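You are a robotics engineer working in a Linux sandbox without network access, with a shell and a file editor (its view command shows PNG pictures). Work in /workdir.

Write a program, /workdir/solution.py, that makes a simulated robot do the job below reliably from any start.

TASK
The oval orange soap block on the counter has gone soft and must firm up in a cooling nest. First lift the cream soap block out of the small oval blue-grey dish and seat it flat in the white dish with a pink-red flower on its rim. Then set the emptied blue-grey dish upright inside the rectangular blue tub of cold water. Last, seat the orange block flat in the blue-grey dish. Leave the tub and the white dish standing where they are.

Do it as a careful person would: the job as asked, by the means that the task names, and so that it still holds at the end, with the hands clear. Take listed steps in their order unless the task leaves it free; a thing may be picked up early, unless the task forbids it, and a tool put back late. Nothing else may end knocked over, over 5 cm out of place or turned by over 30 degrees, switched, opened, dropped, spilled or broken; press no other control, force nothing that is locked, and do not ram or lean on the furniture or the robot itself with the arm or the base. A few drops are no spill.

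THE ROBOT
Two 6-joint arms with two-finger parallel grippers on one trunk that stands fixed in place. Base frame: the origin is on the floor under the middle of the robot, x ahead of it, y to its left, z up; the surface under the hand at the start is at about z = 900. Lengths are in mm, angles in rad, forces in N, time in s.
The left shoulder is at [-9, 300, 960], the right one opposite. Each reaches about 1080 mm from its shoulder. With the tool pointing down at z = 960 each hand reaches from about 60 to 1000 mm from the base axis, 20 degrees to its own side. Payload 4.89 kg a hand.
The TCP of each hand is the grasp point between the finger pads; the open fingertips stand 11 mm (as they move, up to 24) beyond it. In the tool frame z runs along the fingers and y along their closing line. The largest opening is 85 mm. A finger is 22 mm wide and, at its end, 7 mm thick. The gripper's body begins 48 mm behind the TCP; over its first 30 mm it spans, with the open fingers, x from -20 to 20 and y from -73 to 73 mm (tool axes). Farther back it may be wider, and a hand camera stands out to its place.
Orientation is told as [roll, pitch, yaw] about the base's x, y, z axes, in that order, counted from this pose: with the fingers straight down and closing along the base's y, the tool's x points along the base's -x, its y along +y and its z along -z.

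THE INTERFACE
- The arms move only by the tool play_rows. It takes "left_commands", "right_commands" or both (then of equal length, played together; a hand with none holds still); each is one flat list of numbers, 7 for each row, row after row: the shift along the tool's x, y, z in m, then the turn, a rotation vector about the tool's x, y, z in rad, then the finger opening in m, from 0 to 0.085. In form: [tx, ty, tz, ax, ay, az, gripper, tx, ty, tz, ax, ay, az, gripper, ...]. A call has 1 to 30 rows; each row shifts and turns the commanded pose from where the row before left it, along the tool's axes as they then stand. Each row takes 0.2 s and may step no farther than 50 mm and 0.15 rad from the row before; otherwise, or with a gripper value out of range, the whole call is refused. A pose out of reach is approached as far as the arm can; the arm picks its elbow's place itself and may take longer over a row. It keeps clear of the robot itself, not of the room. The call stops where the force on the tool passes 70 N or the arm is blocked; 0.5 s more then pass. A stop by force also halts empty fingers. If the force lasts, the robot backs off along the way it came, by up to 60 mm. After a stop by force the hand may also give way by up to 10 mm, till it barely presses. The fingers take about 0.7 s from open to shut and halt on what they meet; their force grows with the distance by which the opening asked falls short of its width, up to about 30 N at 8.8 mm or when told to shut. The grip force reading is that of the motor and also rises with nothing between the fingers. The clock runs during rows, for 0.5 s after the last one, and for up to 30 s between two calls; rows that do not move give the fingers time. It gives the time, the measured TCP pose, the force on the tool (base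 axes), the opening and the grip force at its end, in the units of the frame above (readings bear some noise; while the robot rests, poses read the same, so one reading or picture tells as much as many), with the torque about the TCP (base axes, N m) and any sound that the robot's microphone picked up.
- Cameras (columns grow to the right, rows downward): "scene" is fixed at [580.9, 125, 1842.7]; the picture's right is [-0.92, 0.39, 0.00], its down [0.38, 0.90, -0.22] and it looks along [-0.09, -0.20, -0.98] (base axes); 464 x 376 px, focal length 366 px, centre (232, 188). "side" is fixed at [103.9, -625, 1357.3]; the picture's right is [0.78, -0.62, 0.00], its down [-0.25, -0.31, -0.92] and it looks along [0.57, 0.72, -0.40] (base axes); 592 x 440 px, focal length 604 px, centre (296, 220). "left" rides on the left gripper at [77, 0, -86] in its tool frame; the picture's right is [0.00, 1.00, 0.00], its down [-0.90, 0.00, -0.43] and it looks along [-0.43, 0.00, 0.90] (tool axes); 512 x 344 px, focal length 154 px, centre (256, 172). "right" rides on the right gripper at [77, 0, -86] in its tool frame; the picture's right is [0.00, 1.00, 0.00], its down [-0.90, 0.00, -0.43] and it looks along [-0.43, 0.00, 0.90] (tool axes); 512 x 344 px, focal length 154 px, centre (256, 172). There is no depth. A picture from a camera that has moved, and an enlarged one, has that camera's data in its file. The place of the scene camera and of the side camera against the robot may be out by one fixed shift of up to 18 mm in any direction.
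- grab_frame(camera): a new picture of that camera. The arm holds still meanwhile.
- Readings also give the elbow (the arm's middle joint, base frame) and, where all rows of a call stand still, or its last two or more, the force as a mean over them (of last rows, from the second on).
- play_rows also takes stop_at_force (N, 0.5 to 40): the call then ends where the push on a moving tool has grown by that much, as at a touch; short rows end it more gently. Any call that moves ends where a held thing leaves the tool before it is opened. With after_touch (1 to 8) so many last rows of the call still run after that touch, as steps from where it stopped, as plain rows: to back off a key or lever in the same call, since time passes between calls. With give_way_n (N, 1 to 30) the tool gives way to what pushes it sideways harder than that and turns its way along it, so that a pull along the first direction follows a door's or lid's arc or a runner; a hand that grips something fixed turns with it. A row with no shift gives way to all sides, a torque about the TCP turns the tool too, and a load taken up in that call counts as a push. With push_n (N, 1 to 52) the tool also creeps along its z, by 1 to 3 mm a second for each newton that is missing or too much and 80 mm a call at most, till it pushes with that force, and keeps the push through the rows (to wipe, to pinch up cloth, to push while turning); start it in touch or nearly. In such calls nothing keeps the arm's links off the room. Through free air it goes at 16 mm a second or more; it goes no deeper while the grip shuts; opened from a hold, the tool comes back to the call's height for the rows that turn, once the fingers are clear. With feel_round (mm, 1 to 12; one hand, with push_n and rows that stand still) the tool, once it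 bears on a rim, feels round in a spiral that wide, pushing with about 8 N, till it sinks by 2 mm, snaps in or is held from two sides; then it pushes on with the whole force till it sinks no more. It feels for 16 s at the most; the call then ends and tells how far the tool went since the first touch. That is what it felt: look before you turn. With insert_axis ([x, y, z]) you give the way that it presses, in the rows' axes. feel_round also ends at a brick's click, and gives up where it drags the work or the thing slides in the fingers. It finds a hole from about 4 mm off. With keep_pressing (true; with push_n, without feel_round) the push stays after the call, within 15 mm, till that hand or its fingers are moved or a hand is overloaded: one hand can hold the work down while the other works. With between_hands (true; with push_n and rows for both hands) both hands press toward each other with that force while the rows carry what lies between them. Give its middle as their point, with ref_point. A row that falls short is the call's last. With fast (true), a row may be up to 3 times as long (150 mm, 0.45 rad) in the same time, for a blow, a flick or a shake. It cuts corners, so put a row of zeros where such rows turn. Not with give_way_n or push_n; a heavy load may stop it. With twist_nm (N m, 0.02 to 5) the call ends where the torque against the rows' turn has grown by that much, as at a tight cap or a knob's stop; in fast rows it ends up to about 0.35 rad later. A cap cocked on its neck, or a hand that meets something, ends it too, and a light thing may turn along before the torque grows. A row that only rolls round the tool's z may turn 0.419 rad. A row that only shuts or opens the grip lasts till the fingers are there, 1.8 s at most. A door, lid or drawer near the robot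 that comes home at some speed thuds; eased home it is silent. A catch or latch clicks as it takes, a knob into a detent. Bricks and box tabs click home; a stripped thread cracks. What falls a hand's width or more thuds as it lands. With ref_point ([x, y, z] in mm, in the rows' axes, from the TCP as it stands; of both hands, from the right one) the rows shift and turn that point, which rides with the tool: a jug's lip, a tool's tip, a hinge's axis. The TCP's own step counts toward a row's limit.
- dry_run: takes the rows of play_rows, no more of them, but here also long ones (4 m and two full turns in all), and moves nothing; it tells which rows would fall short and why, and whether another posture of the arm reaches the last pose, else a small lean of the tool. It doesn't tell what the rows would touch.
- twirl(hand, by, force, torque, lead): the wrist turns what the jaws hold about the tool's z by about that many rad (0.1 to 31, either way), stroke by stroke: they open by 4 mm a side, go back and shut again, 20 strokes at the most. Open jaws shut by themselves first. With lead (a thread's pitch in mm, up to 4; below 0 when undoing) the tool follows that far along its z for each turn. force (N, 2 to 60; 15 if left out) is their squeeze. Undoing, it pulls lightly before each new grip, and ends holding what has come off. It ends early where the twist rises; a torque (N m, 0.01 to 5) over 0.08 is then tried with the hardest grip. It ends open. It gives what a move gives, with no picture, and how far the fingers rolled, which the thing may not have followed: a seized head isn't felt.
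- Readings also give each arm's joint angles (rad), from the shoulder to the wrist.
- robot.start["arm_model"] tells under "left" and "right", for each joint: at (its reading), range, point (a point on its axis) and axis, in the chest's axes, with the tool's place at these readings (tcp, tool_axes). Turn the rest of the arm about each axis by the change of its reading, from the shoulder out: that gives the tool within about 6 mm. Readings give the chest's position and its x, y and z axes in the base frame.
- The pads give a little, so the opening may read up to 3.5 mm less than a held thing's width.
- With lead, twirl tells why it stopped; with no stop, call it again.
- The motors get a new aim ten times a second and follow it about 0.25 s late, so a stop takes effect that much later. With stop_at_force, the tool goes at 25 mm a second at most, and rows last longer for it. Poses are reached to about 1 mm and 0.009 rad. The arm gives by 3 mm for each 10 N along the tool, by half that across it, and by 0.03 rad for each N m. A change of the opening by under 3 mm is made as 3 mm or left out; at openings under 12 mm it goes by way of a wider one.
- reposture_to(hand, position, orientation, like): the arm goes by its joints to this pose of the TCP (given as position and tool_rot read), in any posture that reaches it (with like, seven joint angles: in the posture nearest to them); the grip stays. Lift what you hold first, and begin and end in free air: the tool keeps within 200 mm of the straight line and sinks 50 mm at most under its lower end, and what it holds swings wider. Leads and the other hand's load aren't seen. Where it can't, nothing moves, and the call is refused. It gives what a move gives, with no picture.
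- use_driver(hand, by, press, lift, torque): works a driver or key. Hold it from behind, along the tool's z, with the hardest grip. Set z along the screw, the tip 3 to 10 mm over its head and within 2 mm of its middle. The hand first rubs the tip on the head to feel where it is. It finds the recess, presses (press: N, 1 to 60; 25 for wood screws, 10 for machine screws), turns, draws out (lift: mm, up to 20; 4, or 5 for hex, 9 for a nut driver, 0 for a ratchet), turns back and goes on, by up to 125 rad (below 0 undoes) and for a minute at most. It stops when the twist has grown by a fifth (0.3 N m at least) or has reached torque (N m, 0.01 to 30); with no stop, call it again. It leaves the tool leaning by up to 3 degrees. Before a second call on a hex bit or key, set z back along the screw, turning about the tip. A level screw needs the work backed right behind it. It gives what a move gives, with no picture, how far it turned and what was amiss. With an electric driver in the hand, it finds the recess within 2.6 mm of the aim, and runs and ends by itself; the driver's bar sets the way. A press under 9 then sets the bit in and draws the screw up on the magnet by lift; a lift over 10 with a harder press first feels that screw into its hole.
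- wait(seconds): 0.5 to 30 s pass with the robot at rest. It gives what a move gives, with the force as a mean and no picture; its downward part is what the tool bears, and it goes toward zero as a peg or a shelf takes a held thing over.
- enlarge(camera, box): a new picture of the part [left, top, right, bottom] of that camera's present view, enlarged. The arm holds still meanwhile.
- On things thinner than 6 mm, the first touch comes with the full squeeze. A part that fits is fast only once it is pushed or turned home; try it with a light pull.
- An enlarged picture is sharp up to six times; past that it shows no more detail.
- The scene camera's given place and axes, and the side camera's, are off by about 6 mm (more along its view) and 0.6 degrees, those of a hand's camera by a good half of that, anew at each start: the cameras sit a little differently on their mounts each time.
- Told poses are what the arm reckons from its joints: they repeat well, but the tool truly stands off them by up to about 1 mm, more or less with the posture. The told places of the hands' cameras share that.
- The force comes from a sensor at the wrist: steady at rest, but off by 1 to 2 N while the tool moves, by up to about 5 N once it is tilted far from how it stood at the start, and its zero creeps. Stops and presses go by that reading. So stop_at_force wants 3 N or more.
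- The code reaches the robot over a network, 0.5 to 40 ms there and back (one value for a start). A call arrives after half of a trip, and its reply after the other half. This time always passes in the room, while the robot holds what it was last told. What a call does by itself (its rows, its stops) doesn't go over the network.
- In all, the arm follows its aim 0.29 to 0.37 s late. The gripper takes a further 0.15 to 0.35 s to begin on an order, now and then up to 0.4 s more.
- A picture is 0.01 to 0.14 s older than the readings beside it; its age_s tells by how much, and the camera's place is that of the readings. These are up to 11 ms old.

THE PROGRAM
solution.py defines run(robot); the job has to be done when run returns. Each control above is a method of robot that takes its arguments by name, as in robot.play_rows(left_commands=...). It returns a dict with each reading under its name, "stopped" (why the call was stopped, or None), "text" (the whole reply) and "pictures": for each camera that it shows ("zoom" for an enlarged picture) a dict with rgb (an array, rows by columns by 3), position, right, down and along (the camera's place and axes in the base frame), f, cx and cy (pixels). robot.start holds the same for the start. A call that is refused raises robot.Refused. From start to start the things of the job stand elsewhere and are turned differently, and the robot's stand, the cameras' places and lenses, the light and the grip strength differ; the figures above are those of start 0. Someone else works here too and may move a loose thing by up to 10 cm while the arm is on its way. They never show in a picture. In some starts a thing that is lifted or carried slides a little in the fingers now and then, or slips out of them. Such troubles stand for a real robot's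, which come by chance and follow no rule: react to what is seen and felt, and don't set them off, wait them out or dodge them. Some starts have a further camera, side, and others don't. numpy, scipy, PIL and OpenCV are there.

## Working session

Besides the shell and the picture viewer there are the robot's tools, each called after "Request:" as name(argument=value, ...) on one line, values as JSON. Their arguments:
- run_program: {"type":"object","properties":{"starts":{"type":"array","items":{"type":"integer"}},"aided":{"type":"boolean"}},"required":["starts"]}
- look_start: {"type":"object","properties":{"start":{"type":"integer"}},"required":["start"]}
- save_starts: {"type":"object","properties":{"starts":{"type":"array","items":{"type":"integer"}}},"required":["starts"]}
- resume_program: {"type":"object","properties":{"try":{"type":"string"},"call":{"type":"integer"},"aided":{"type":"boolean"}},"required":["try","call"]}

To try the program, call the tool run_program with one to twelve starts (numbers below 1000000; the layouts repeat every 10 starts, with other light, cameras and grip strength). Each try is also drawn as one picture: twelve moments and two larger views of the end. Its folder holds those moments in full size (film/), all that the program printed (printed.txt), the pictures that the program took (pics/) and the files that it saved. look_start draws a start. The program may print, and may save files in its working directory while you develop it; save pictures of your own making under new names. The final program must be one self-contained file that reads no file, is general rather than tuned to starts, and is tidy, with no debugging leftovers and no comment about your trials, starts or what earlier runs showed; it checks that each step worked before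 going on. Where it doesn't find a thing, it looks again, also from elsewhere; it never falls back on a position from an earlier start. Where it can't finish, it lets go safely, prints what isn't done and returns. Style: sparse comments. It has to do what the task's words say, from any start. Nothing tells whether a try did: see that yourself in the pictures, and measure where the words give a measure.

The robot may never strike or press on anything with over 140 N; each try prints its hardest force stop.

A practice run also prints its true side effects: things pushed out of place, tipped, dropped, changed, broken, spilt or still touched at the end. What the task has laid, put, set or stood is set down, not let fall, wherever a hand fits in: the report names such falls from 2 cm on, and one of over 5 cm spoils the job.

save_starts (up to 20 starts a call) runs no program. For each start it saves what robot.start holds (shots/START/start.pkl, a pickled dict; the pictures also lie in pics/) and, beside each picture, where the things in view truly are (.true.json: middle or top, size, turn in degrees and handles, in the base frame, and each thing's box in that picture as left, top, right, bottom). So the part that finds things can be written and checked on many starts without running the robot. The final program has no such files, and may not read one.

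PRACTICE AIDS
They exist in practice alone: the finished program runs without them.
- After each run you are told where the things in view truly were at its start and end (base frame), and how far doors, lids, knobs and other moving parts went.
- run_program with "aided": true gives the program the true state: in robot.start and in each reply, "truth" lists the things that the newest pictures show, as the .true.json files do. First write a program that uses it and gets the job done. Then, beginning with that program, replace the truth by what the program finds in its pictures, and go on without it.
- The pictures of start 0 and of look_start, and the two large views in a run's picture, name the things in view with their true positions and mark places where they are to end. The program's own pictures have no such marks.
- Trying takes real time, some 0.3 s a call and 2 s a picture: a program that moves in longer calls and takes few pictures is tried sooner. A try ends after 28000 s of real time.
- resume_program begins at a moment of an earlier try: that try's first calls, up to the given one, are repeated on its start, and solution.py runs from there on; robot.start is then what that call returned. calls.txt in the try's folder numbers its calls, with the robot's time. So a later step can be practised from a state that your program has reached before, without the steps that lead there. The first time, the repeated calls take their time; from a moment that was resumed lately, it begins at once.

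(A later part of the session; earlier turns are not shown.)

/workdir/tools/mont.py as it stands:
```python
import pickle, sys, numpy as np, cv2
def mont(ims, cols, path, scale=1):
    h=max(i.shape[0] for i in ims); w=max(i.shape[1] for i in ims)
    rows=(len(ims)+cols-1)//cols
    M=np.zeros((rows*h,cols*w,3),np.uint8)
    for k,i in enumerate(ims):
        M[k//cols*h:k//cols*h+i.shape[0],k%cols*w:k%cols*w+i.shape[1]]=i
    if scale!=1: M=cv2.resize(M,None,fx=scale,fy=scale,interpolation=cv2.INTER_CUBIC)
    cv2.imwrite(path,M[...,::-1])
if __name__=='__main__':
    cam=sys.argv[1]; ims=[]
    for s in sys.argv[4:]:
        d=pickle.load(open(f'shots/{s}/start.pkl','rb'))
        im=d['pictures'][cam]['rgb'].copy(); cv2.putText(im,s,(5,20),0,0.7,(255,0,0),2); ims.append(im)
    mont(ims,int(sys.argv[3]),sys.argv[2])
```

View /workdir/out/m1.png

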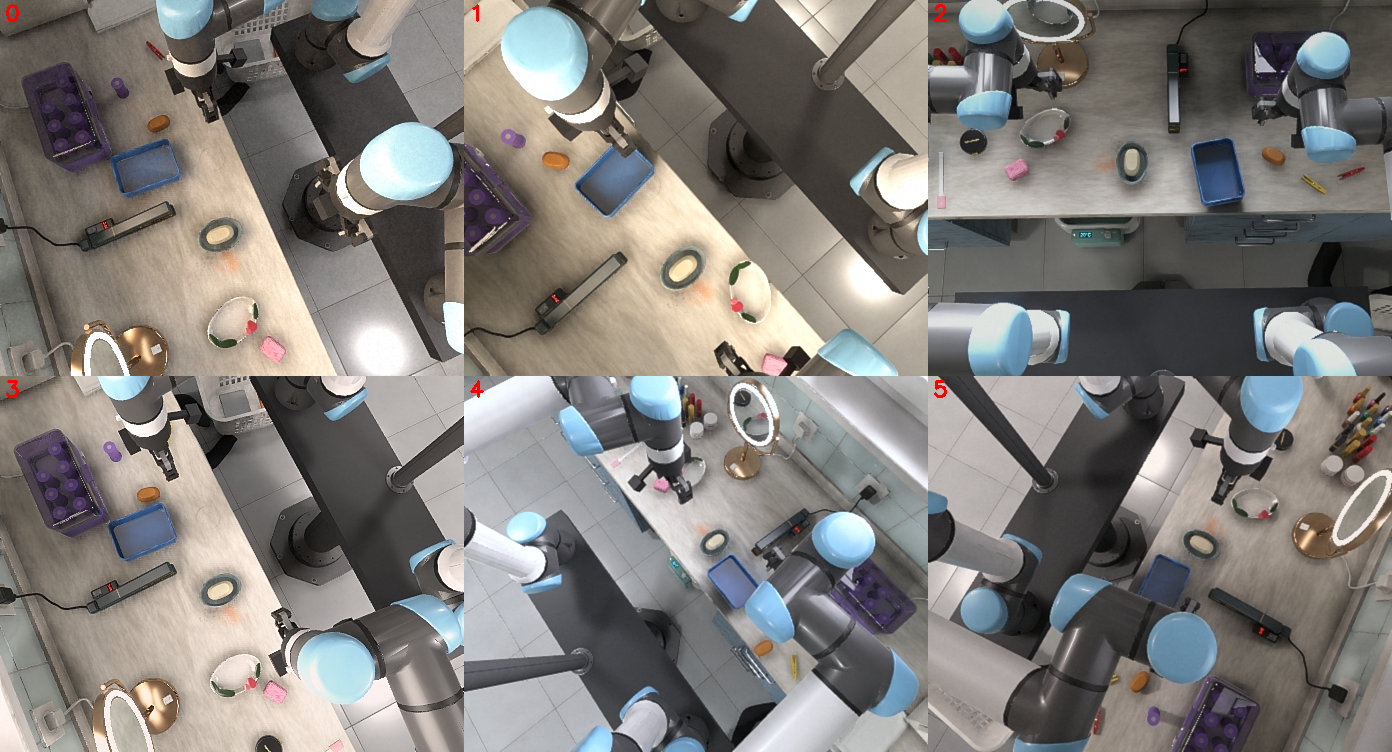

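View /workdir/out/m2.png

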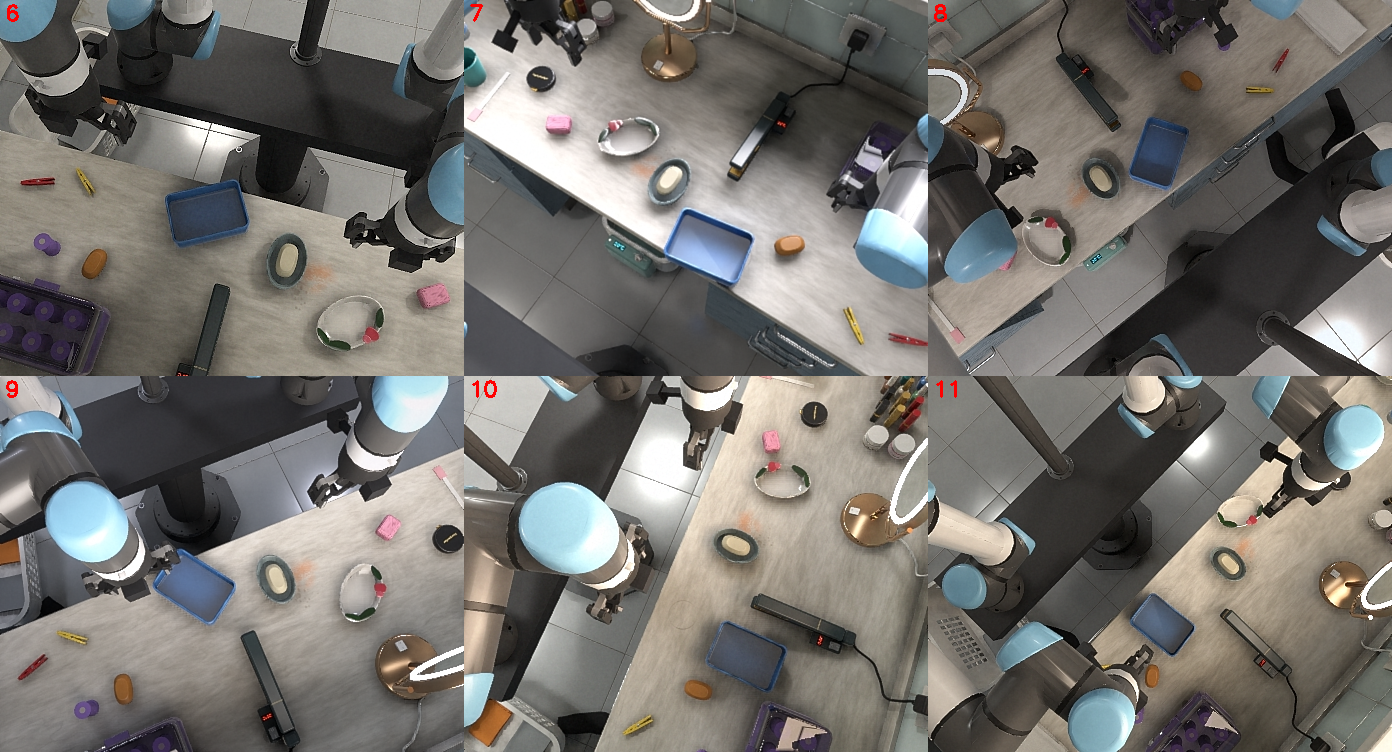

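```bash
cd /workdir; cat > tools/lib0.py <<'E'
import numpy as np, cv2, pickle
from scipy.spatial.transform import Rotation as Rot
R0 = np.diag([-1.0, 1.0, -1.0])
def rot_of(rpy):
    return Rot.from_euler("xyz", rpy).as_matrix() @ R0
def down(yaw, pitch=0.0, roll=0.0):
    return Rot.from_euler("xyz", [roll, pitch, yaw]).as_matrix() @ R0
class Arm:
    def __init__(s, robot, side, st):
        s.robot, s.side, s.st = robot, side, st
        s.gap = 85.0
    @property
    def p(s): return np.array(s.st['last'][s.side + "_position"], float)
    @property
    def R(s): return rot_of(s.st['last'][s.side + "_tool_rot"])
    def rows(s, p0, Ra, p1, Rb, gap, step=40.0, turn=0.14):
        rv = Rot.from_matrix(Ra.T @ Rb).as_rotvec()
        n = max(1, int(np.ceil(max(np.linalg.norm(p1 - p0) / step, np.linalg.norm(rv) / turn))))
        out = []
        for i in range(n):
            Ri = Ra @ Rot.from_rotvec(rv * i / n).as_matrix()
            out.append([*(Ri.T @ (p1 - p0) / n / 1000), *(rv / n), gap / 1000])
        return out
    def play(s, rows, **kw):
        for i in range(0, len(rows), 30):
            r = s.robot.play_rows(**{s.side + "_commands": [float(v) for row in rows[i:i + 30] for v in row]}, **kw)
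            s.st['last'] = r
            if r['stopped']:
                print('STOP', r['stopped']); break
        return r
    def go(s, p, R=None, gap=None, step=40.0, **kw):
        if gap is not None: s.gap = gap
        return s.play(s.rows(s.p, s.R, np.array(p, float), s.R if R is None else R, s.gap, step), **kw)
    def grip(s, gap, n=1):
        s.gap = gap
        return s.play([[0, 0, 0, 0, 0, 0, gap / 1000]] * n)
def project(pic, P):
    d = np.asarray(P, float) - pic['position']
    z = d @ pic['along']
    return np.stack([pic['cx'] + pic['f'] * (d @ pic['right']) / z, pic['cy'] + pic['f'] * (d @ pic['down']) / z], -1)
def zoom(robot, cam, pic, P, r):
    c = project(pic, P); d = (np.asarray(P) - pic['position']) @ pic['along']
    h, w = pic['rgb'].shape[:2]
    hw = pic['f'] * r / d; hh = hw * h / w
    box = [int(max(0, c[0] - hw)), int(max(0, c[1] - hh)), int(min(w, c[0] + hw)), int(min(h, c[1] + hh))]
    return robot.enlarge(camera=cam, box=box)
E
cp tools/lib0.py solution.py; cat >> solution.py <<'E'
def run(robot):
    st = {'last': robot.start}
    print(robot.start.keys())
    T = {t['name']: t for t in robot.start['truth']} if isinstance(robot.start['truth'], list) else None
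    print(robot.start['truth'] if T is None else T.keys())
    L, Rr = Arm(robot, 'left', st), Arm(robot, 'right', st)
    pos = lambda n: np.array(T[n].get('centre', T[n].get('top')))
    side = robot.start['pictures']['side']
    for n, r in (('soap dish', 80), ('flower dish', 100), ('tablet tub', 120), ('honey soap bar', 60)):
        z = zoom(robot, 'side', side, pos(n), r)
        print(z['text'], {k: (v.shape if k == 'rgb' else v) for k, v in z['pictures']['zoom'].items()}, z['pictures'].keys())
    for arm, n in ((L, 'soap dish'), (L, 'flower dish'), (Rr, 'tablet tub'), (Rr, 'honey soap bar')):
        P = pos(n)
        tgt = [P[0], P[1], 1030]
        r = arm.go(tgt, down(0))
        print(tgt, r['text'], r['pictures'].keys())
        f = robot.grab_frame(camera=arm.side)
        print(f['text'])
        zoom(robot, arm.side, f['pictures'][arm.side], P, 110)
        r = arm.go([P[0] + 20, P[1], 1050], down(0, 0.44))
        f = robot.grab_frame(camera=arm.side)
        zoom(robot, arm.side, f['pictures'][arm.side], P, 110)
E
```

```text
(no output)
```

Request:
run_program(starts=[0], aided=true)

```text
start 0: the program ran to its end; ended at 15 s after 28 calls; force stops 0; side effects: none; picture: runs/002_start0/film.png
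truly, at the start (base frame, mm): milk soap bar middle [580.0, 20.0, 929.0], turned 178.0 degrees; flower dish top [631.0, 224.0, 906.0], turned 108.0 degrees; soap dish middle [580.0, 20.0, 914.0], turned 90.0 degrees; tablet tub top [691.0, -216.0, 904.0], turned 177.0 degrees; honey soap bar middle [618.0, -327.0, 915.0], turned 4.0 degrees; grey dish top [580.0, 20.0, 916.0], turned 90.0 degrees; laundry tablet tub middle [691.0, -216.0, 925.0], turned 177.0 degrees; clothes peg jaw middle [517.0, -448.0, 905.0], turned to -0.0 degrees (shut 0.0, open 11.0); clothes peg middle [522.0, -452.0, 905.0], turned -130.0 degrees; heated roller middle [802.0, -329.0, 973.0], turned -90.0 degrees; heated roller middle [679.0, -460.0, 929.0], turned -90.0 degrees; straightener top arm middle [773.0, -90.0, 945.0], turned to 9.0 degrees (shut 0.0, open 9.0); heated roller middle [802.0, -383.0, 973.0], turned -90.0 degrees; roller heater lid middle [828.0, -410.0, 1007.0], turned to -0.0 degrees (shut 0.0, open 100.0); heated roller middle [802.0, -437.0, 973.0], turned -90.0 degrees; clothes peg middle [552.0, -549.0, 905.0], turned -70.0 degrees
truly, at the end (base frame, mm): milk soap bar middle [580.0, 20.0, 929.0], turned 178.0 degrees; flower dish top [631.0, 224.0, 906.0], turned 108.0 degrees; soap dish middle [580.0, 20.0, 914.0], turned 90.0 degrees; tablet tub top [691.0, -216.0, 904.0], turned 177.0 degrees; honey soap bar middle [618.0, -327.0, 915.0], turned 4.0 degrees; grey dish top [580.0, 20.0, 916.0], turned 90.0 degrees; flowered soap dish middle [631.0, 224.0, 912.0], turned 108.0 degrees; laundry tablet tub middle [691.0, -216.0, 925.0], turned 177.0 degrees; heated roller middle [802.0, -329.0, 973.0], turned -90.0 degrees; heated roller middle [679.0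, -460.0, 929.0], turned -90.0 degrees; make-up sponge middle [569.0, 320.0, 914.0]; heated roller middle [802.0, -383.0, 973.0], turned -90.0 degrees; roller heater lid middle [828.0, -410.0, 1007.0], turned to -0.0 degrees (shut 0.0, open 100.0); heated roller middle [802.0, -437.0, 973.0], turned -90.0 degrees; make-up mirror switch middle [823.0, 210.0, 925.0], turned to -7.0 degrees (shut -7.0, open 7.0); clothes peg middle [522.0, -452.0, 905.0], turned -130.0 degrees
truly, parts that move: clothes peg jaw turns from 0 (shut) to 11 (open) degrees: -0 at the start, -0 to -0 on the way, -0 at the end; straightener top arm turns from 0 (shut) to 9 (open) degrees: 9 at the start, 9 to 9 on the way, 9 at the end; roller heater lid turns from 0 (shut) to 100 (open) degrees: -0 at the start, -0 to -0 on the way, -0 at the end; make-up mirror switch turns from -7 (shut) to 7 (open) degrees: -7 at the start, -7 to -7 on the way, -7 at the end; hair straightener switch turns from -7 (shut) to 7 (open) degrees: -7 at the start, -7 to -7 on the way, -7 at the end; make-up mirror head turns from -35 (shut) to 35 (open) degrees: 0 at the start, 0 to 0 on the way, 0 at the end; face powder compact lid turns from 0 (shut) to 150 (open) degrees: -0 at the start, -0 to -0 on the way, -0 at the end
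s([])
taken
[np.float64(631.0), np.float64(224.0), 1030] time_s: 6.1
left_position: [630.9, 223.9, 1029.3]
left_tool_rot: [-0.003, 0.002, 0.002]
left_force: [0.3, -0.2, -0.4]
left_moment: [0.04, 0.04, 0.0]
left_finger_gap: 85.1
left_grasp_force: 0.0
left_joint angles: [0.106, 0.26, 0.0, 1.566, 1.826, 1.567, 0.106]
left_elbow: [167.9, 401.9, 1370.9]
right_position: [509.2, -234.8, 1150.6]
right_tool_rot: [0.002, -0.002, 0.0]
right_force: [0.1, 0.6, -0.1]
right_moment: [-0.08, 0.0, 0.01]
right_finger_gap: 85.1
right_grasp_force: 0.0
right_joint angles: [0.112, -0.059, 0.0, 1.609, 1.552, 1.569, 0.112]
right_elbow: [34.0, -416.0, 1383.9]
left joints allow a turn about the tool's z of: [3.142, -2.967]
chest position: [-0.0, 0.1, 960.0]
chest axes: [[1.0, 0.0001, 0.0], [-0.0001, 1.0, -0.0001], [0.0, 0.0001, 1.0]] dict_keys([])
taken
[np.float64(691.0), np.float64(-216.0), 1030] time_s: 9.8
left_position: [650.7, 224.4, 1050.0]
left_tool_rot: [0.002, 0.44, 0.002]
left_force: [0.7, -0.1, -0.4]
left_moment: [0.0, 0.11, -0.01]
left_finger_gap: 85.1
left_grasp_force: 0.1
left_joint angles: [0.089, 0.56, 0.0, 1.031, 1.154, 1.536, 0.082]
left_elbow: [285.0, 393.0, 1320.0]
right_position: [691.4, -215.5, 1029.7]
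right_tool_rot: [0.0, 0.002, 0.0]
right_force: [0.3, 0.3, 0.4]
right_moment: [-0.05, 0.02, 0.01]
right_finger_gap: 85.1
right_grasp_force: 0.0
right_joint angles: [0.11, 0.401, 0.0, 1.374, 1.773, 1.571, 0.11]
right_elbow: [224.2, -395.0, 1350.9]
right joints allow a turn about the tool's z of: [2.793, -3.142]
chest position: [0.1, -0.0, 960.0]
chest axes: [[1.0, 0.0001, -0.0001], [-0.0001, 1.0, 0.0], [0.0001, 0.0, 1.0]] dict_keys([])
taken
[np.float64(618.0), np.float64(-327.0), 1030] time_s: 13.3
left_position: [651.0, 223.6, 1050.5]
left_tool_rot: [0.002, 0.44, 0.0]
left_force: [1.0, 0.0, -0.7]
left_moment: [0.0, 0.17, -0.02]
left_finger_gap: 85.1
left_grasp_force: 0.1
left_joint angles: [0.089, 0.562, 0.0, 1.026, 1.15, 1.534, 0.082]
left_elbow: [284.9, 393.0, 1319.0]
right_position: [617.7, -327.1, 1030.4]
right_tool_rot: [0.003, 0.005, -0.002]
right_force: [0.3, 0.1, -0.4]
right_moment: [-0.01, 0.03, 0.02]
right_finger_gap: 85.1
right_grasp_force: 0.0
right_joint angles: [-0.075, 0.173, 0.0, 1.67, 1.838, 1.567, -0.075]
right_elbow: [133.1, -419.1, 1378.9]
right joints allow a turn about the tool's z of: [3.142, -2.967]
chest position: [-0.0, -0.0, 960.0]
chest axes: [[1.0, -0.0002, -0.0001], [0.0002, 1.0, -0.0001], [0.0001, 0.0001, 1.0]] dict_keys([])
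taken
```

```bash
cd /workdir; ls runs/002_start0 runs/002_start0/pics; head -c 3000 runs/002_start0/printed.txt; cat runs/002_start0/calls.txt | cut -c1-150
```

```text
runs/002_start0:
calls.txt
film
film.png
pics
printed.txt
solution.py

runs/002_start0/pics:
000_left.json
000_left.png
000_right.json
000_right.png
000_scene.json
000_scene.png
000_side.json
000_side.png
001_zoom.json
001_zoom.png
002_zoom.json
002_zoom.png
003_zoom.json
003_zoom.png
004_zoom.json
004_zoom.png
006_left.json
006_left.png
007_zoom.json
007_zoom.png
009_left.json
009_left.png
010_zoom.json
010_zoom.png
013_left.json
013_left.png
014_zoom.json
014_zoom.png
016_left.json
016_left.png
017_zoom.json
017_zoom.png
019_right.json
019_right.png
020_zoom.json
020_zoom.png
023_right.json
023_right.png
024_zoom.json
024_zoom.png
026_right.json
026_right.png
027_zoom.json
027_zoom.png
029_right.json
029_right.png
030_zoom.json
030_zoom.png
dict_keys(['stopped', 'text', 'time_s', 'left_position', 'left_tool_rot', 'left_force', 'left_moment', 'left_finger_gap', 'left_grasp_force', 'left_joint angles', 'left_elbow', 'right_position', 'right_tool_rot', 'right_force', 'right_moment', 'right_finger_gap', 'right_grasp_force', 'right_joint angles', 'right_elbow', 'chest position', 'chest axes', 'truth', 'pictures', 'arm_model'])
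dict_keys(['milk soap bar', 'flower dish', 'soap dish', 'tablet tub', 'honey soap bar', 'grey dish', 'laundry tablet tub', 'clothes peg jaw', 'clothes peg', 'heated roller', 'straightener top arm', 'roller heater lid'])
5.57 times; it has an f, cx and cy of its own {'position': array([ 103.9, -625. , 1357.3]), 'right': array([ 0.782 , -0.6232,  0.    ]), 'down': array([-0.2462, -0.309 , -0.9186]), 'along': array([ 0.5725,  0.7184, -0.3951]), 'f': 3366.5, 'cx': 407.4, 'cy': -111.4, 'age_s': 0.089, 'rgb': (440, 592, 3)} dict_keys(['zoom'])
5.33 times; it has an f, cx and cy of its own {'position': array([ 103.9, -625. , 1357.3]), 'right': array([ 0.782 , -0.6232,  0.    ]), 'down': array([-0.2462, -0.309 , -0.9186]), 'along': array([ 0.5725,  0.7184, -0.3951]), 'f': 3223.7, 'cx': 645.3, 'cy': 156.0, 'age_s': 0.063, 'rgb': (440, 592, 3)} dict_keys(['zoom'])
3.29 times; it has an f, cx and cy of its own {'position': array([ 103.9, -625. , 1357.3]), 'right': array([ 0.782 , -0.6232,  0.    ]), 'down': array([-0.2462, -0.309 , -0.9186]), 'along': array([ 0.5725,  0.7184, -0.3951]), 'f': 1988.0, 'cx': -203.9, 'cy': -136.8, 'age_s': 0.079, 'rgb': (440, 592, 3)} dict_keys(['zoom'])
5.57 times; it has an f, cx and cy of its own {'position': array([ 103.9, -625. , 1357.3]), 'right': array([ 0.782 , -0.6232,  0.    ]), 'down': array([-0.2462, -0.309 , -0.9186]), 'along': array([ 0.5725,  0.7184, -0.3951]), 'f': 3366.5, 'cx': -767.8, 'cy': -701.8, 'age_s': 0.086, 'rgb': (440, 592, 3)} dict_keys(['zoom'])
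[np.float64(580.0), np.float64(20.0), 1030] time_s: 2.5
left_position: [580.0, 20.0, 1029.9]
left_tool_rot: [0.002, 0.003, -0.002]
left_force: [-0.2, 0.6, -0.7]
left_moment: [-0.11, -0.04, 0.0]
left_finger_gap: 85.1
left_grasp_force: 0.0
left_joint angles: [0.45, 0.384, 0.0, 1.396, 1.777, 1.571, 0.449]
left_elbow: [199.9, 344.0, 1354.0]
right_position: [509.1, -235.1, 1150.6]
right_tool_rot: [0.0, -0.002, -0.002]
right_force: [0.7, 0.1, -0.6]
right_moment: [-0.02, 0.1, 0.01]
right_finger_gap: 85.1
right_grasp_force: 0.0
right_joint angles: [0.112, -0.059, 0.0, 1.609, 1.552, 1.571, 0.112]
right_elbow: [34.0, -416.0, 1383.9]
left joints allow a turn about the tool's z of: [3.491, -2.618]
chest position: [0.1, -0.0, 960.0]
chest axes: [[1.0, -0.0001, 0.0], [0.0001, 1.0, 0.0], [0.0, 0.0, 1.0]] dict_keys([])
taken
[np.float64(631.0), np.float64(224.0), 1030] time_s: 6.1
left_position: [630.9, 223.9, 1029.3]
left_tool_rot: [-0.003, 0.002, 0.002]
left_force: [0.3, -0.2, -0.4]
left_moment: [0.04, 0.04, 0.0]
left_finger_gap: 85.1
left_grasp_force: 0.0
left_joint angles: [0.106, 0.26, 0.1 0.1 s enlarge
2 0.1 s enlarge
3 0.1 s enlarge
4 0.2 s enlarge
5 2.5 s play_rows
6 2.5 s grab_frame
7 2.6 s enlarge
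8 4.1 s play_rows
9 4.2 s grab_frame
10 4.2 s enlarge
11 6.1 s play_rows
12 6.1 s grab_frame
13 6.2 s enlarge
14 7.8 s play_rows
15 7.8 s grab_frame
16 7.9 s enlarge
17 9.8 s play_rows
18 9.8 s grab_frame
19 9.9 s enlarge
20 11.5 s play_rows
21 11.6 s grab_frame
22 11.6 s enlarge
23 13.3 s play_rows
24 13.3 s grab_frame
25 13.4 s enlarge
26 14.9 s play_rows
27 14.9 s grab_frame
28 14.9 s enlarge
```

```bash
cd /workdir; cat > tools/m.py <<'E'
import sys, cv2
sys.path.insert(0,'/workdir/tools')
from mont import mont
import os
ims=[]
for f in sys.argv[3:]:
    im=cv2.imread(f)[...,::-1].copy(); cv2.putText(im,os.path.basename(f)[:-4],(3,14),0,0.45,(255,0,0),1); ims.append(im)
mont(ims,int(sys.argv[2]),sys.argv[1])
E
P=runs/002_start0/pics; python3 tools/m.py out/a.png 2 $P/00[1-4]_zoom.png; python3 tools/m.py out/b.png 3 $P/006_left.png $P/007_zoom.png $P/010_zoom.png $P/009_left.png $P/014_zoom.png $P/017_zoom.png $P/019_right.png $P/020_zoom.png $P/024_zoom.png $P/026_right.png $P/027_zoom.png $P/030_zoom.png
```

```text
(no output)
```

View /workdir/out/a.png

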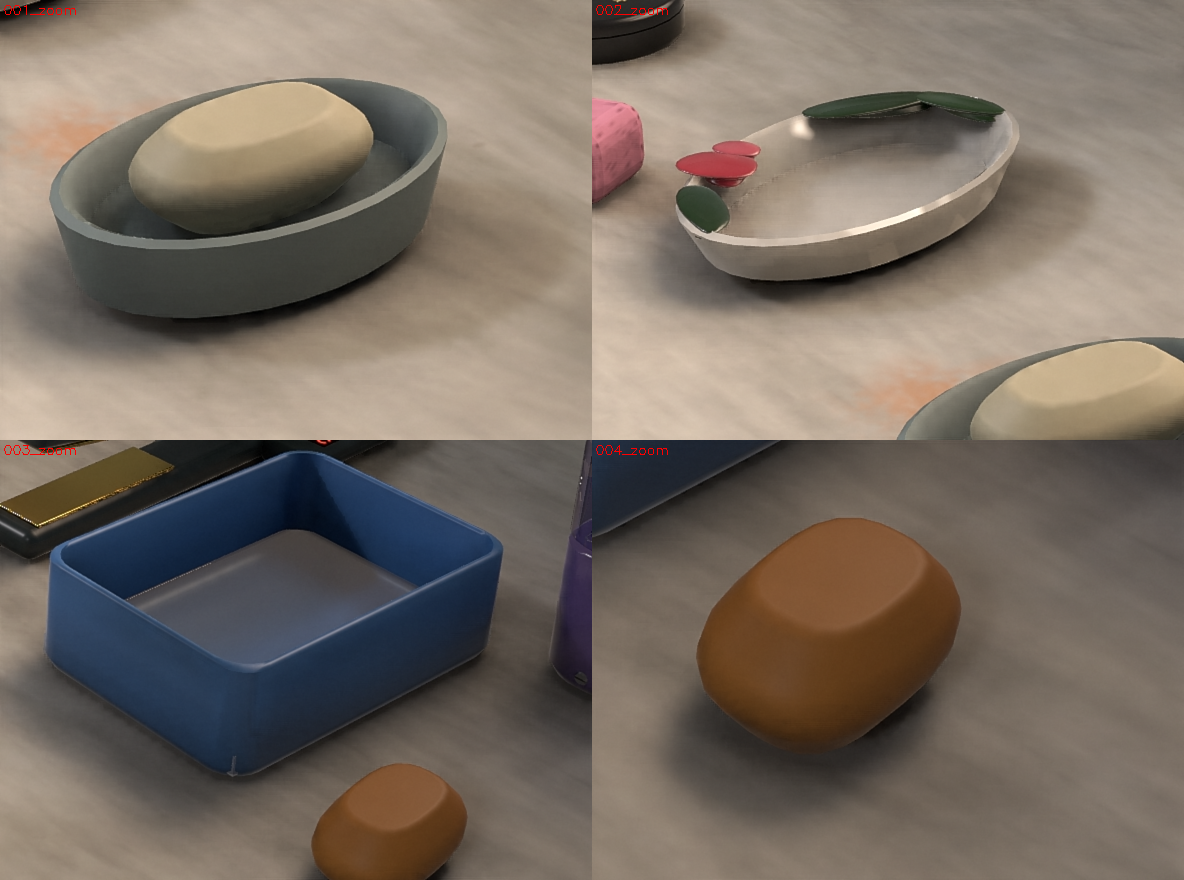

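View /workdir/out/b.png

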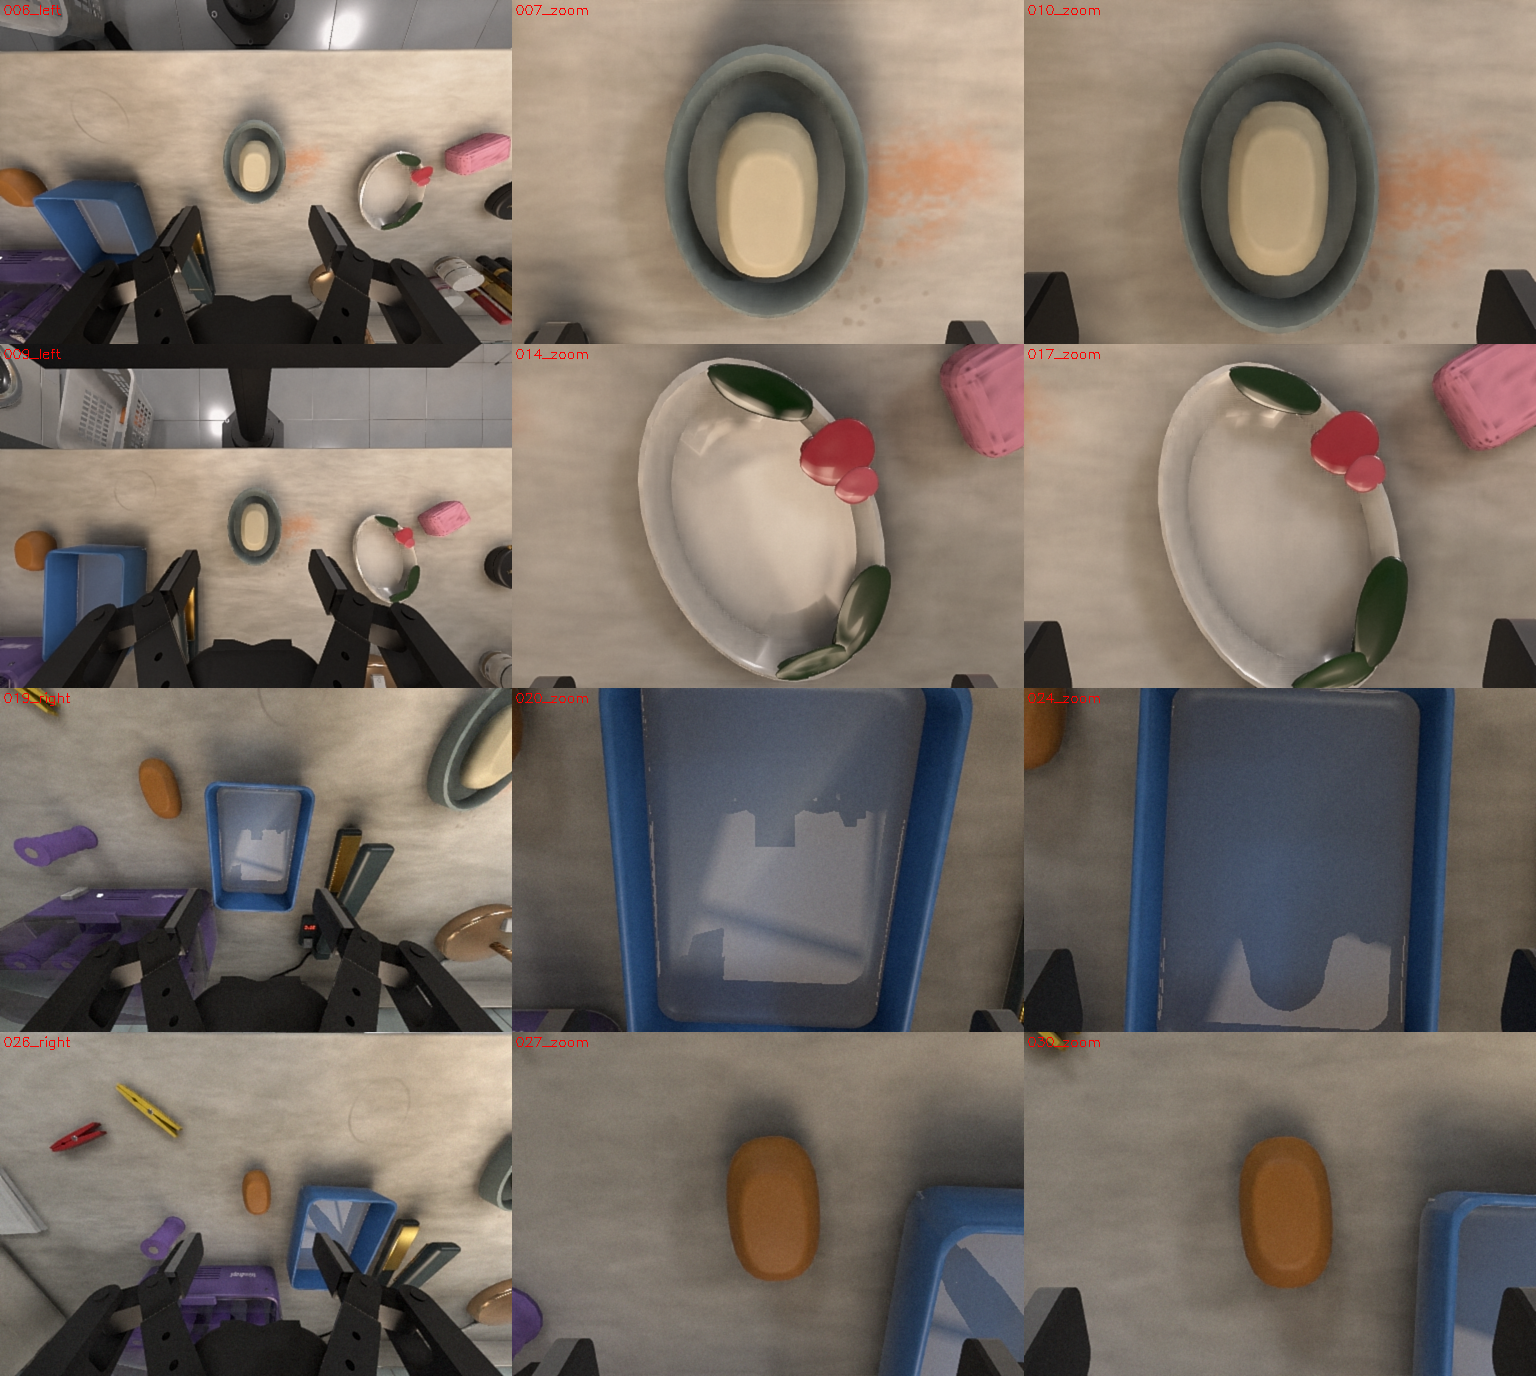

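```bash
cd /workdir; cp tools/lib0.py solution.py; cat >> solution.py <<'E'
def wrap(a, per=np.pi):
    return (a + per / 2) % per - per / 2
def run(robot):
    st = {'last': robot.start}
    T = {}
    def upd(r):
        for t in r.get('truth', []): T[t['name']] = t
    upd(robot.start)
    L, Rr = Arm(robot, 'left', st), Arm(robot, 'right', st)
    pos = lambda n: np.array(T[n].get('centre', T[n].get('top')), float)
    yaw = lambda n: np.radians(T[n]['yaw'])
    def show(tag, arm, n, side=True):
        f = robot.grab_frame(camera=arm.side); upd(f)
        s = robot.start['pictures']['side']
        upd(zoom(robot, 'side', s, arm.p, 110))
        r = st['last']; k = arm.side
        print(tag, r['time_s'], r[k + '_position'], r[k + '_tool_rot'], 'F', r[k + '_force'], r[k + '_moment'], 'gap', r[k + '_finger_gap'], r[k + '_grasp_force'], '|', {a: T[n].get(a) for a in ('centre', 'yaw', 'tilt', 'foot_top_z')})
    # fingertip reach
    P = pos('soap dish') + [-30, 100, 0]
    for g in (85, 60, 48, 40, 20, 5):
        L.go([P[0], P[1], 935], down(0), gap=g); L.grip(g, 2)
        r = L.go([P[0], P[1], 905], step=2, stop_at_force=4)
        r = robot.wait(seconds=0.5); st['last'] = r
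        print('gap', g, r['left_finger_gap'], r['left_position'], r['left_force'])
        L.go([P[0], P[1], 940])
    L.go([P[0], P[1], 1030])
    # cream
    P = pos('milk soap bar'); a = wrap(yaw('milk soap bar'))
    L.go([P[0], P[1], 1030], down(a), gap=49)
    show('above', L, 'milk soap bar')
    L.go([P[0], P[1], 975], down(a)); L.go([P[0], P[1], 942], down(a), step=5, stop_at_force=5)
    show('down', L, 'milk soap bar')
    L.grip(36, 2); show('grip36', L, 'milk soap bar')
    L.go([P[0], P[1], 990], step=15); show('lift', L, 'milk soap bar')
    Q = pos('flower dish'); a = wrap(yaw('flower dish') + np.pi / 2)
    L.go([Q[0], Q[1], 990], down(a), step=25); show('over', L, 'milk soap bar')
    L.go([Q[0], Q[1], 945], down(a), step=15); L.go([Q[0], Q[1], 925], step=2, stop_at_force=3.5); show('set', L, 'milk soap bar')
    L.grip(50, 2); L.go([Q[0], Q[1], 1030]); show('free', L, 'milk soap bar')
    # dish
    P = pos('soap dish'); a = wrap(yaw('soap dish') + np.pi / 2)
    u = np.array([np.cos(a), np.sin(a), 0])
    lean = 0.17
    # closing line along u: tool y = -u or u
    def pinch_R(u):
        R = down(np.arctan2(u[1], u[0]) + np.pi / 2)
        return Rot.from_rotvec(np.cross([0, 0, 1.0], u) * lean).as_matrix() @ R
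    R = pinch_R(-u) ; uu = -u
    tip = P * [1, 1, 0] + uu * 52.5 + [0, 0, 918.5]
    tcp = tip - R[:, 2] * 24
    L.go([*tcp[:2], 1030], R, gap=18); show('above dish', L, 'soap dish')
    L.go(tcp - R[:, 2] * 25, R); L.go(tcp, R, step=4, stop_at_force=5); show('down', L, 'soap dish')
    L.grip(0, 3); show('pinch', L, 'soap dish')
    L.go(tcp + [0, 0, 70], R, step=10); show('lift', L, 'soap dish')
    Q = pos('tablet tub'); b = a + wrap(yaw('tablet tub') - a)
    uu = -np.array([np.cos(b), np.sin(b), 0]); R = pinch_R(uu)
    tip = Q * [1, 1, 0] + uu * (52.5 - 4) + [0, 0, 922.5]; tcp = tip - R[:, 2] * 24
    Rr.go([450, -450, 1150])
    L.go([*tcp[:2], L.p[2]], R, step=20); show('over tub', L, 'soap dish')
    L.go(tcp + [0, 0, 12], R, step=8, stop_at_force=5); show('in tub', L, 'soap dish')
    L.go(tcp - [0, 0, 5], R, step=2, stop_at_force=3.5); show('set', L, 'soap dish')
    L.grip(16, 3); show('open', L, 'soap dish')
    L.go(L.p - R[:, 2] * 60); L.go([500, 250, 1150], down(0)); show('away', L, 'soap dish')
    # orange
    P = pos('honey soap bar'); a = wrap(yaw('honey soap bar'))
    Rr.go([P[0], P[1], 1030], down(a), gap=55); show('above', Rr, 'honey soap bar')
    Rr.go([P[0], P[1], 960], down(a)); Rr.go([P[0], P[1], 926.5], down(a), step=5, stop_at_force=5)
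    for g in (42, 38, 35, 30, 0):
        Rr.grip(g, 2); show('grip%d' % g, Rr, 'honey soap bar')
    Rr.go([P[0], P[1], 1000], step=15); show('lift', Rr, 'honey soap bar')
    Q = pos('soap dish'); a = wrap(yaw('soap dish') + np.pi / 2)
    Rr.go([Q[0], Q[1], 1000], down(a), step=25); show('over', Rr, 'honey soap bar')
    Rr.go([Q[0], Q[1], 958], down(a), step=15); Rr.go([Q[0], Q[1], 940], step=2, stop_at_force=3.5); show('set', Rr, 'honey soap bar')
    Rr.grip(47, 2); Rr.go([Q[0], Q[1], 1030]); show('free', Rr, 'honey soap bar')
    zoom(robot, 'right', robot.grab_frame(camera='right')['pictures']['right'], Q, 150)
E
```

```text
(no output)
```

Request:
run_program(starts=[0], aided=true)

```text
start 0: the program ran to its end; ended at 121 s after 121 calls; force stops 0; side effects: none; picture: runs/003_start0/film.png
truly, at the start (base frame, mm): milk soap bar middle [580.0, 20.0, 929.0], turned 178.0 degrees; flower dish top [631.0, 224.0, 906.0], turned 108.0 degrees; soap dish middle [580.0, 20.0, 914.0], turned 90.0 degrees; tablet tub top [691.0, -216.0, 904.0], turned 177.0 degrees; honey soap bar middle [618.0, -327.0, 915.0], turned 4.0 degrees; grey dish top [580.0, 20.0, 916.0], turned 90.0 degrees; laundry tablet tub middle [691.0, -216.0, 925.0], turned 177.0 degrees; clothes peg jaw middle [517.0, -448.0, 905.0], turned to -0.0 degrees (shut 0.0, open 11.0); clothes peg middle [522.0, -452.0, 905.0], turned -130.0 degrees; heated roller middle [802.0, -329.0, 973.0], turned -90.0 degrees; heated roller middle [679.0, -460.0, 929.0], turned -90.0 degrees; straightener top arm middle [773.0, -90.0, 945.0], turned to 9.0 degrees (shut 0.0, open 9.0); heated roller middle [802.0, -383.0, 973.0], turned -90.0 degrees; roller heater lid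 middle [828.0, -410.0, 1007.0], turned to -0.0 degrees (shut 0.0, open 100.0); heated roller middle [802.0, -437.0, 973.0], turned -90.0 degrees; clothes peg middle [552.0, -549.0, 905.0], turned -70.0 degrees
truly, at the end (base frame, mm): milk soap bar middle [631.0, 224.0, 919.0], turned -162.0 degrees; flower dish top [631.0, 224.0, 906.0], turned 108.0 degrees; soap dish middle [659.0, 79.0, 914.0], turned 89.0 degrees; tablet tub top [691.0, -216.0, 904.0], turned 177.0 degrees; honey soap bar middle [660.0, 79.0, 931.0], turned -1.0 degrees; grey dish top [659.0, 79.0, 916.0], turned 89.0 degrees; flowered soap dish middle [631.0, 224.0, 912.0], turned 108.0 degrees; straightener top arm middle [773.0, -90.0, 945.0], turned to 9.0 degrees (shut 0.0, open 9.0); make-up mirror switch middle [823.0, 210.0, 925.0], turned to -7.0 degrees (shut -7.0, open 7.0); make-up sponge middle [569.0, 320.0, 914.0]; hair straightener middle [790.0, -104.0, 915.0], turned -90.0 degrees; make-up mirror middle [869.0, 210.0, 1025.0], turned -90.0 degrees; make-up mirror head middle [869.0, 210.0, 1150.0], turned to 0.0 degrees (shut -35.0, open 35.0); hair straightener switch middle [877.0, -120.0, 917.0], turned to -7.0 degrees (shut -7.0, open 7.0); laundry tablet tub middle [691.0, -216.0, 925.0], turned 177.0 degrees; face powder compact lid middle [649.0, 440.0, 915.0], turned to -0.0 degrees (shut 0.0, open 150.0)
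truly, parts that move: clothes peg jaw turns from 0 (shut) to 11 (open) degrees: -0 at the start, -0 to -0 on the way, -0 at the end; straightener top arm turns from 0 (shut) to 9 (open) degrees: 9 at the start, 9 to 9 on the way, 9 at the end; roller heater lid turns from 0 (shut) to 100 (open) degrees: -0 at the start, -0 to -0 on the way, -0 at the end; make-up mirror switch turns from -7 (shut) to 7 (open) degrees: -7 at the start, -7 to -7 on the way, -7 at the end; face powder compact lid turns from 0 (shut) to 150 (open) degrees: -0 at the start, -0 to -0 on the way, -0 at the end; make-up mirror head turns from -35 (shut) to 35 (open) degrees: 0 at the start, 0 to 0 on the way, 0 at the end; hair straightener switch turns from -7 (shut) to 7 (open) degrees: -7 at the start, -7 to -7 on the way, -7 at the end; clothes peg jaw turns from 0 (shut) to 11 (open) degrees: -0 at the start, -0 to -0 on the way, -0 at the end
-1.628] F [0.1, -0.2, 0.5] [0.03, 0.02, 0.01] gap 16.0 0.1 | {'centre': [660.0, 80.0, 914.0], 'yaw': 89.0, 'tilt': 0, 'foot_top_z': [900.0, 929.0]}
away 92.9 [499.2, 249.6, 1149.7] [-0.003, 0.0, 0.003] F [0.1, -0.2, 0.2] [0.05, 0.02, -0.01] gap 16.0 0.1 | {'centre': [660.0, 80.0, 914.0], 'yaw': 89.0, 'tilt': 0, 'foot_top_z': [900.0, 929.0]}
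above 95.3 [618.0, -327.4, 1029.9] [-0.002, 0.0, 0.065] F [0.3, -0.4, 0.4] [0.06, 0.03, 0.01] gap 55.3 0.1 | {'centre': [618.0, -327.0, 915.0], 'yaw': 4.0, 'tilt': 0, 'foot_top_z': [900.0, 930.0]}
grip42 100.3 [617.7, -327.1, 925.7] [0.004, 0.007, 0.073] F [0.3, -0.2, 1.0] [0.05, 0.02, 0.02] gap 42.4 0.0 | {'centre': [618.0, -327.0, 915.0], 'yaw': 4.0, 'tilt': 0, 'foot_top_z': [900.0, 930.0]}
grip38 101.9 [617.7, -327.1, 925.7] [0.004, 0.007, 0.073] F [0.3, -0.2, 1.1] [0.04, 0.03, 0.02] gap 38.8 1.2 | {'centre': [618.0, -327.0, 915.0], 'yaw': 4.0, 'tilt': 0, 'foot_top_z': [900.0, 930.0]}
grip35 103.5 [617.7, -327.1, 925.9] [0.004, 0.007, 0.073] F [0.6, -0.1, 0.8] [0.03, 0.05, 0.02] gap 38.0 17.0 | {'centre': [618.0, -327.0, 915.0], 'yaw': 4.0, 'tilt': 0, 'foot_top_z': [900.0, 930.0]}
grip30 105.4 [617.7, -327.1, 925.9] [0.004, 0.007, 0.073] F [0.3, 0.1, 1.4] [-0.01, 0.02, 0.02] gap 38.0 22.9 | {'centre': [618.0, -327.0, 915.0], 'yaw': 4.0, 'tilt': 0, 'foot_top_z': [900.0, 930.0]}
grip0 107.3 [617.7, -327.1, 926.0] [0.004, 0.007, 0.073] F [0.4, -0.2, 1.1] [0.04, 0.06, 0.02] gap 38.0 29.0 | {'centre': [618.0, -327.0, 915.0], 'yaw': 4.0, 'tilt': 0, 'foot_top_z': [900.0, 930.0]}
lift 109.1 [617.8, -326.7, 1000.2] [0.004, 0.007, 0.073] F [-0.1, 0.3, 0.0] [-0.03, -0.02, 0.0] gap 38.0 29.6 | {'centre': [618.0, -326.0, 989.0], 'yaw': 4.0, 'tilt': 1, 'foot_top_z': [974.0, 1004.0]}
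over 113.3 [661.3, 80.0, 1000.8] [0.009, 0.0, -0.019] F [0.0, 0.4, -0.5] [-0.05, -0.01, 0.01] gap 38.0 28.6 | {'centre': [661.0, 80.0, 989.0], 'yaw': -1.0, 'tilt': 1, 'foot_top_z': [974.0, 1005.0]}
STOP stopped in row 9 (right hand): the force on the tool changed by as much as was asked; the commanded pose now lies on the row's line, as far along as the tool got
set 117.4 [659.6, 79.2, 942.7] [-0.005, -0.004, -0.02] F [-0.2, 0.1, 1.2] [0.01, -0.03, 0.02] gap 38.0 29.0 | {'centre': [660.0, 79.0, 931.0], 'yaw': -1.0, 'tilt': 1, 'foot_top_z': [916.0, 947.0]}
free 120.3 [659.7, 80.1, 1029.9] [-0.005, -0.005, -0.02] F [-0.2, -0.1, -0.1] [0.01, -0.02, 0.01] gap 46.7 0.1 | {'centre': [660.0, 79.0, 931.0], 'yaw': -1.0, 'tilt': 0, 'foot_top_z': [916.0, 946.0]}
```

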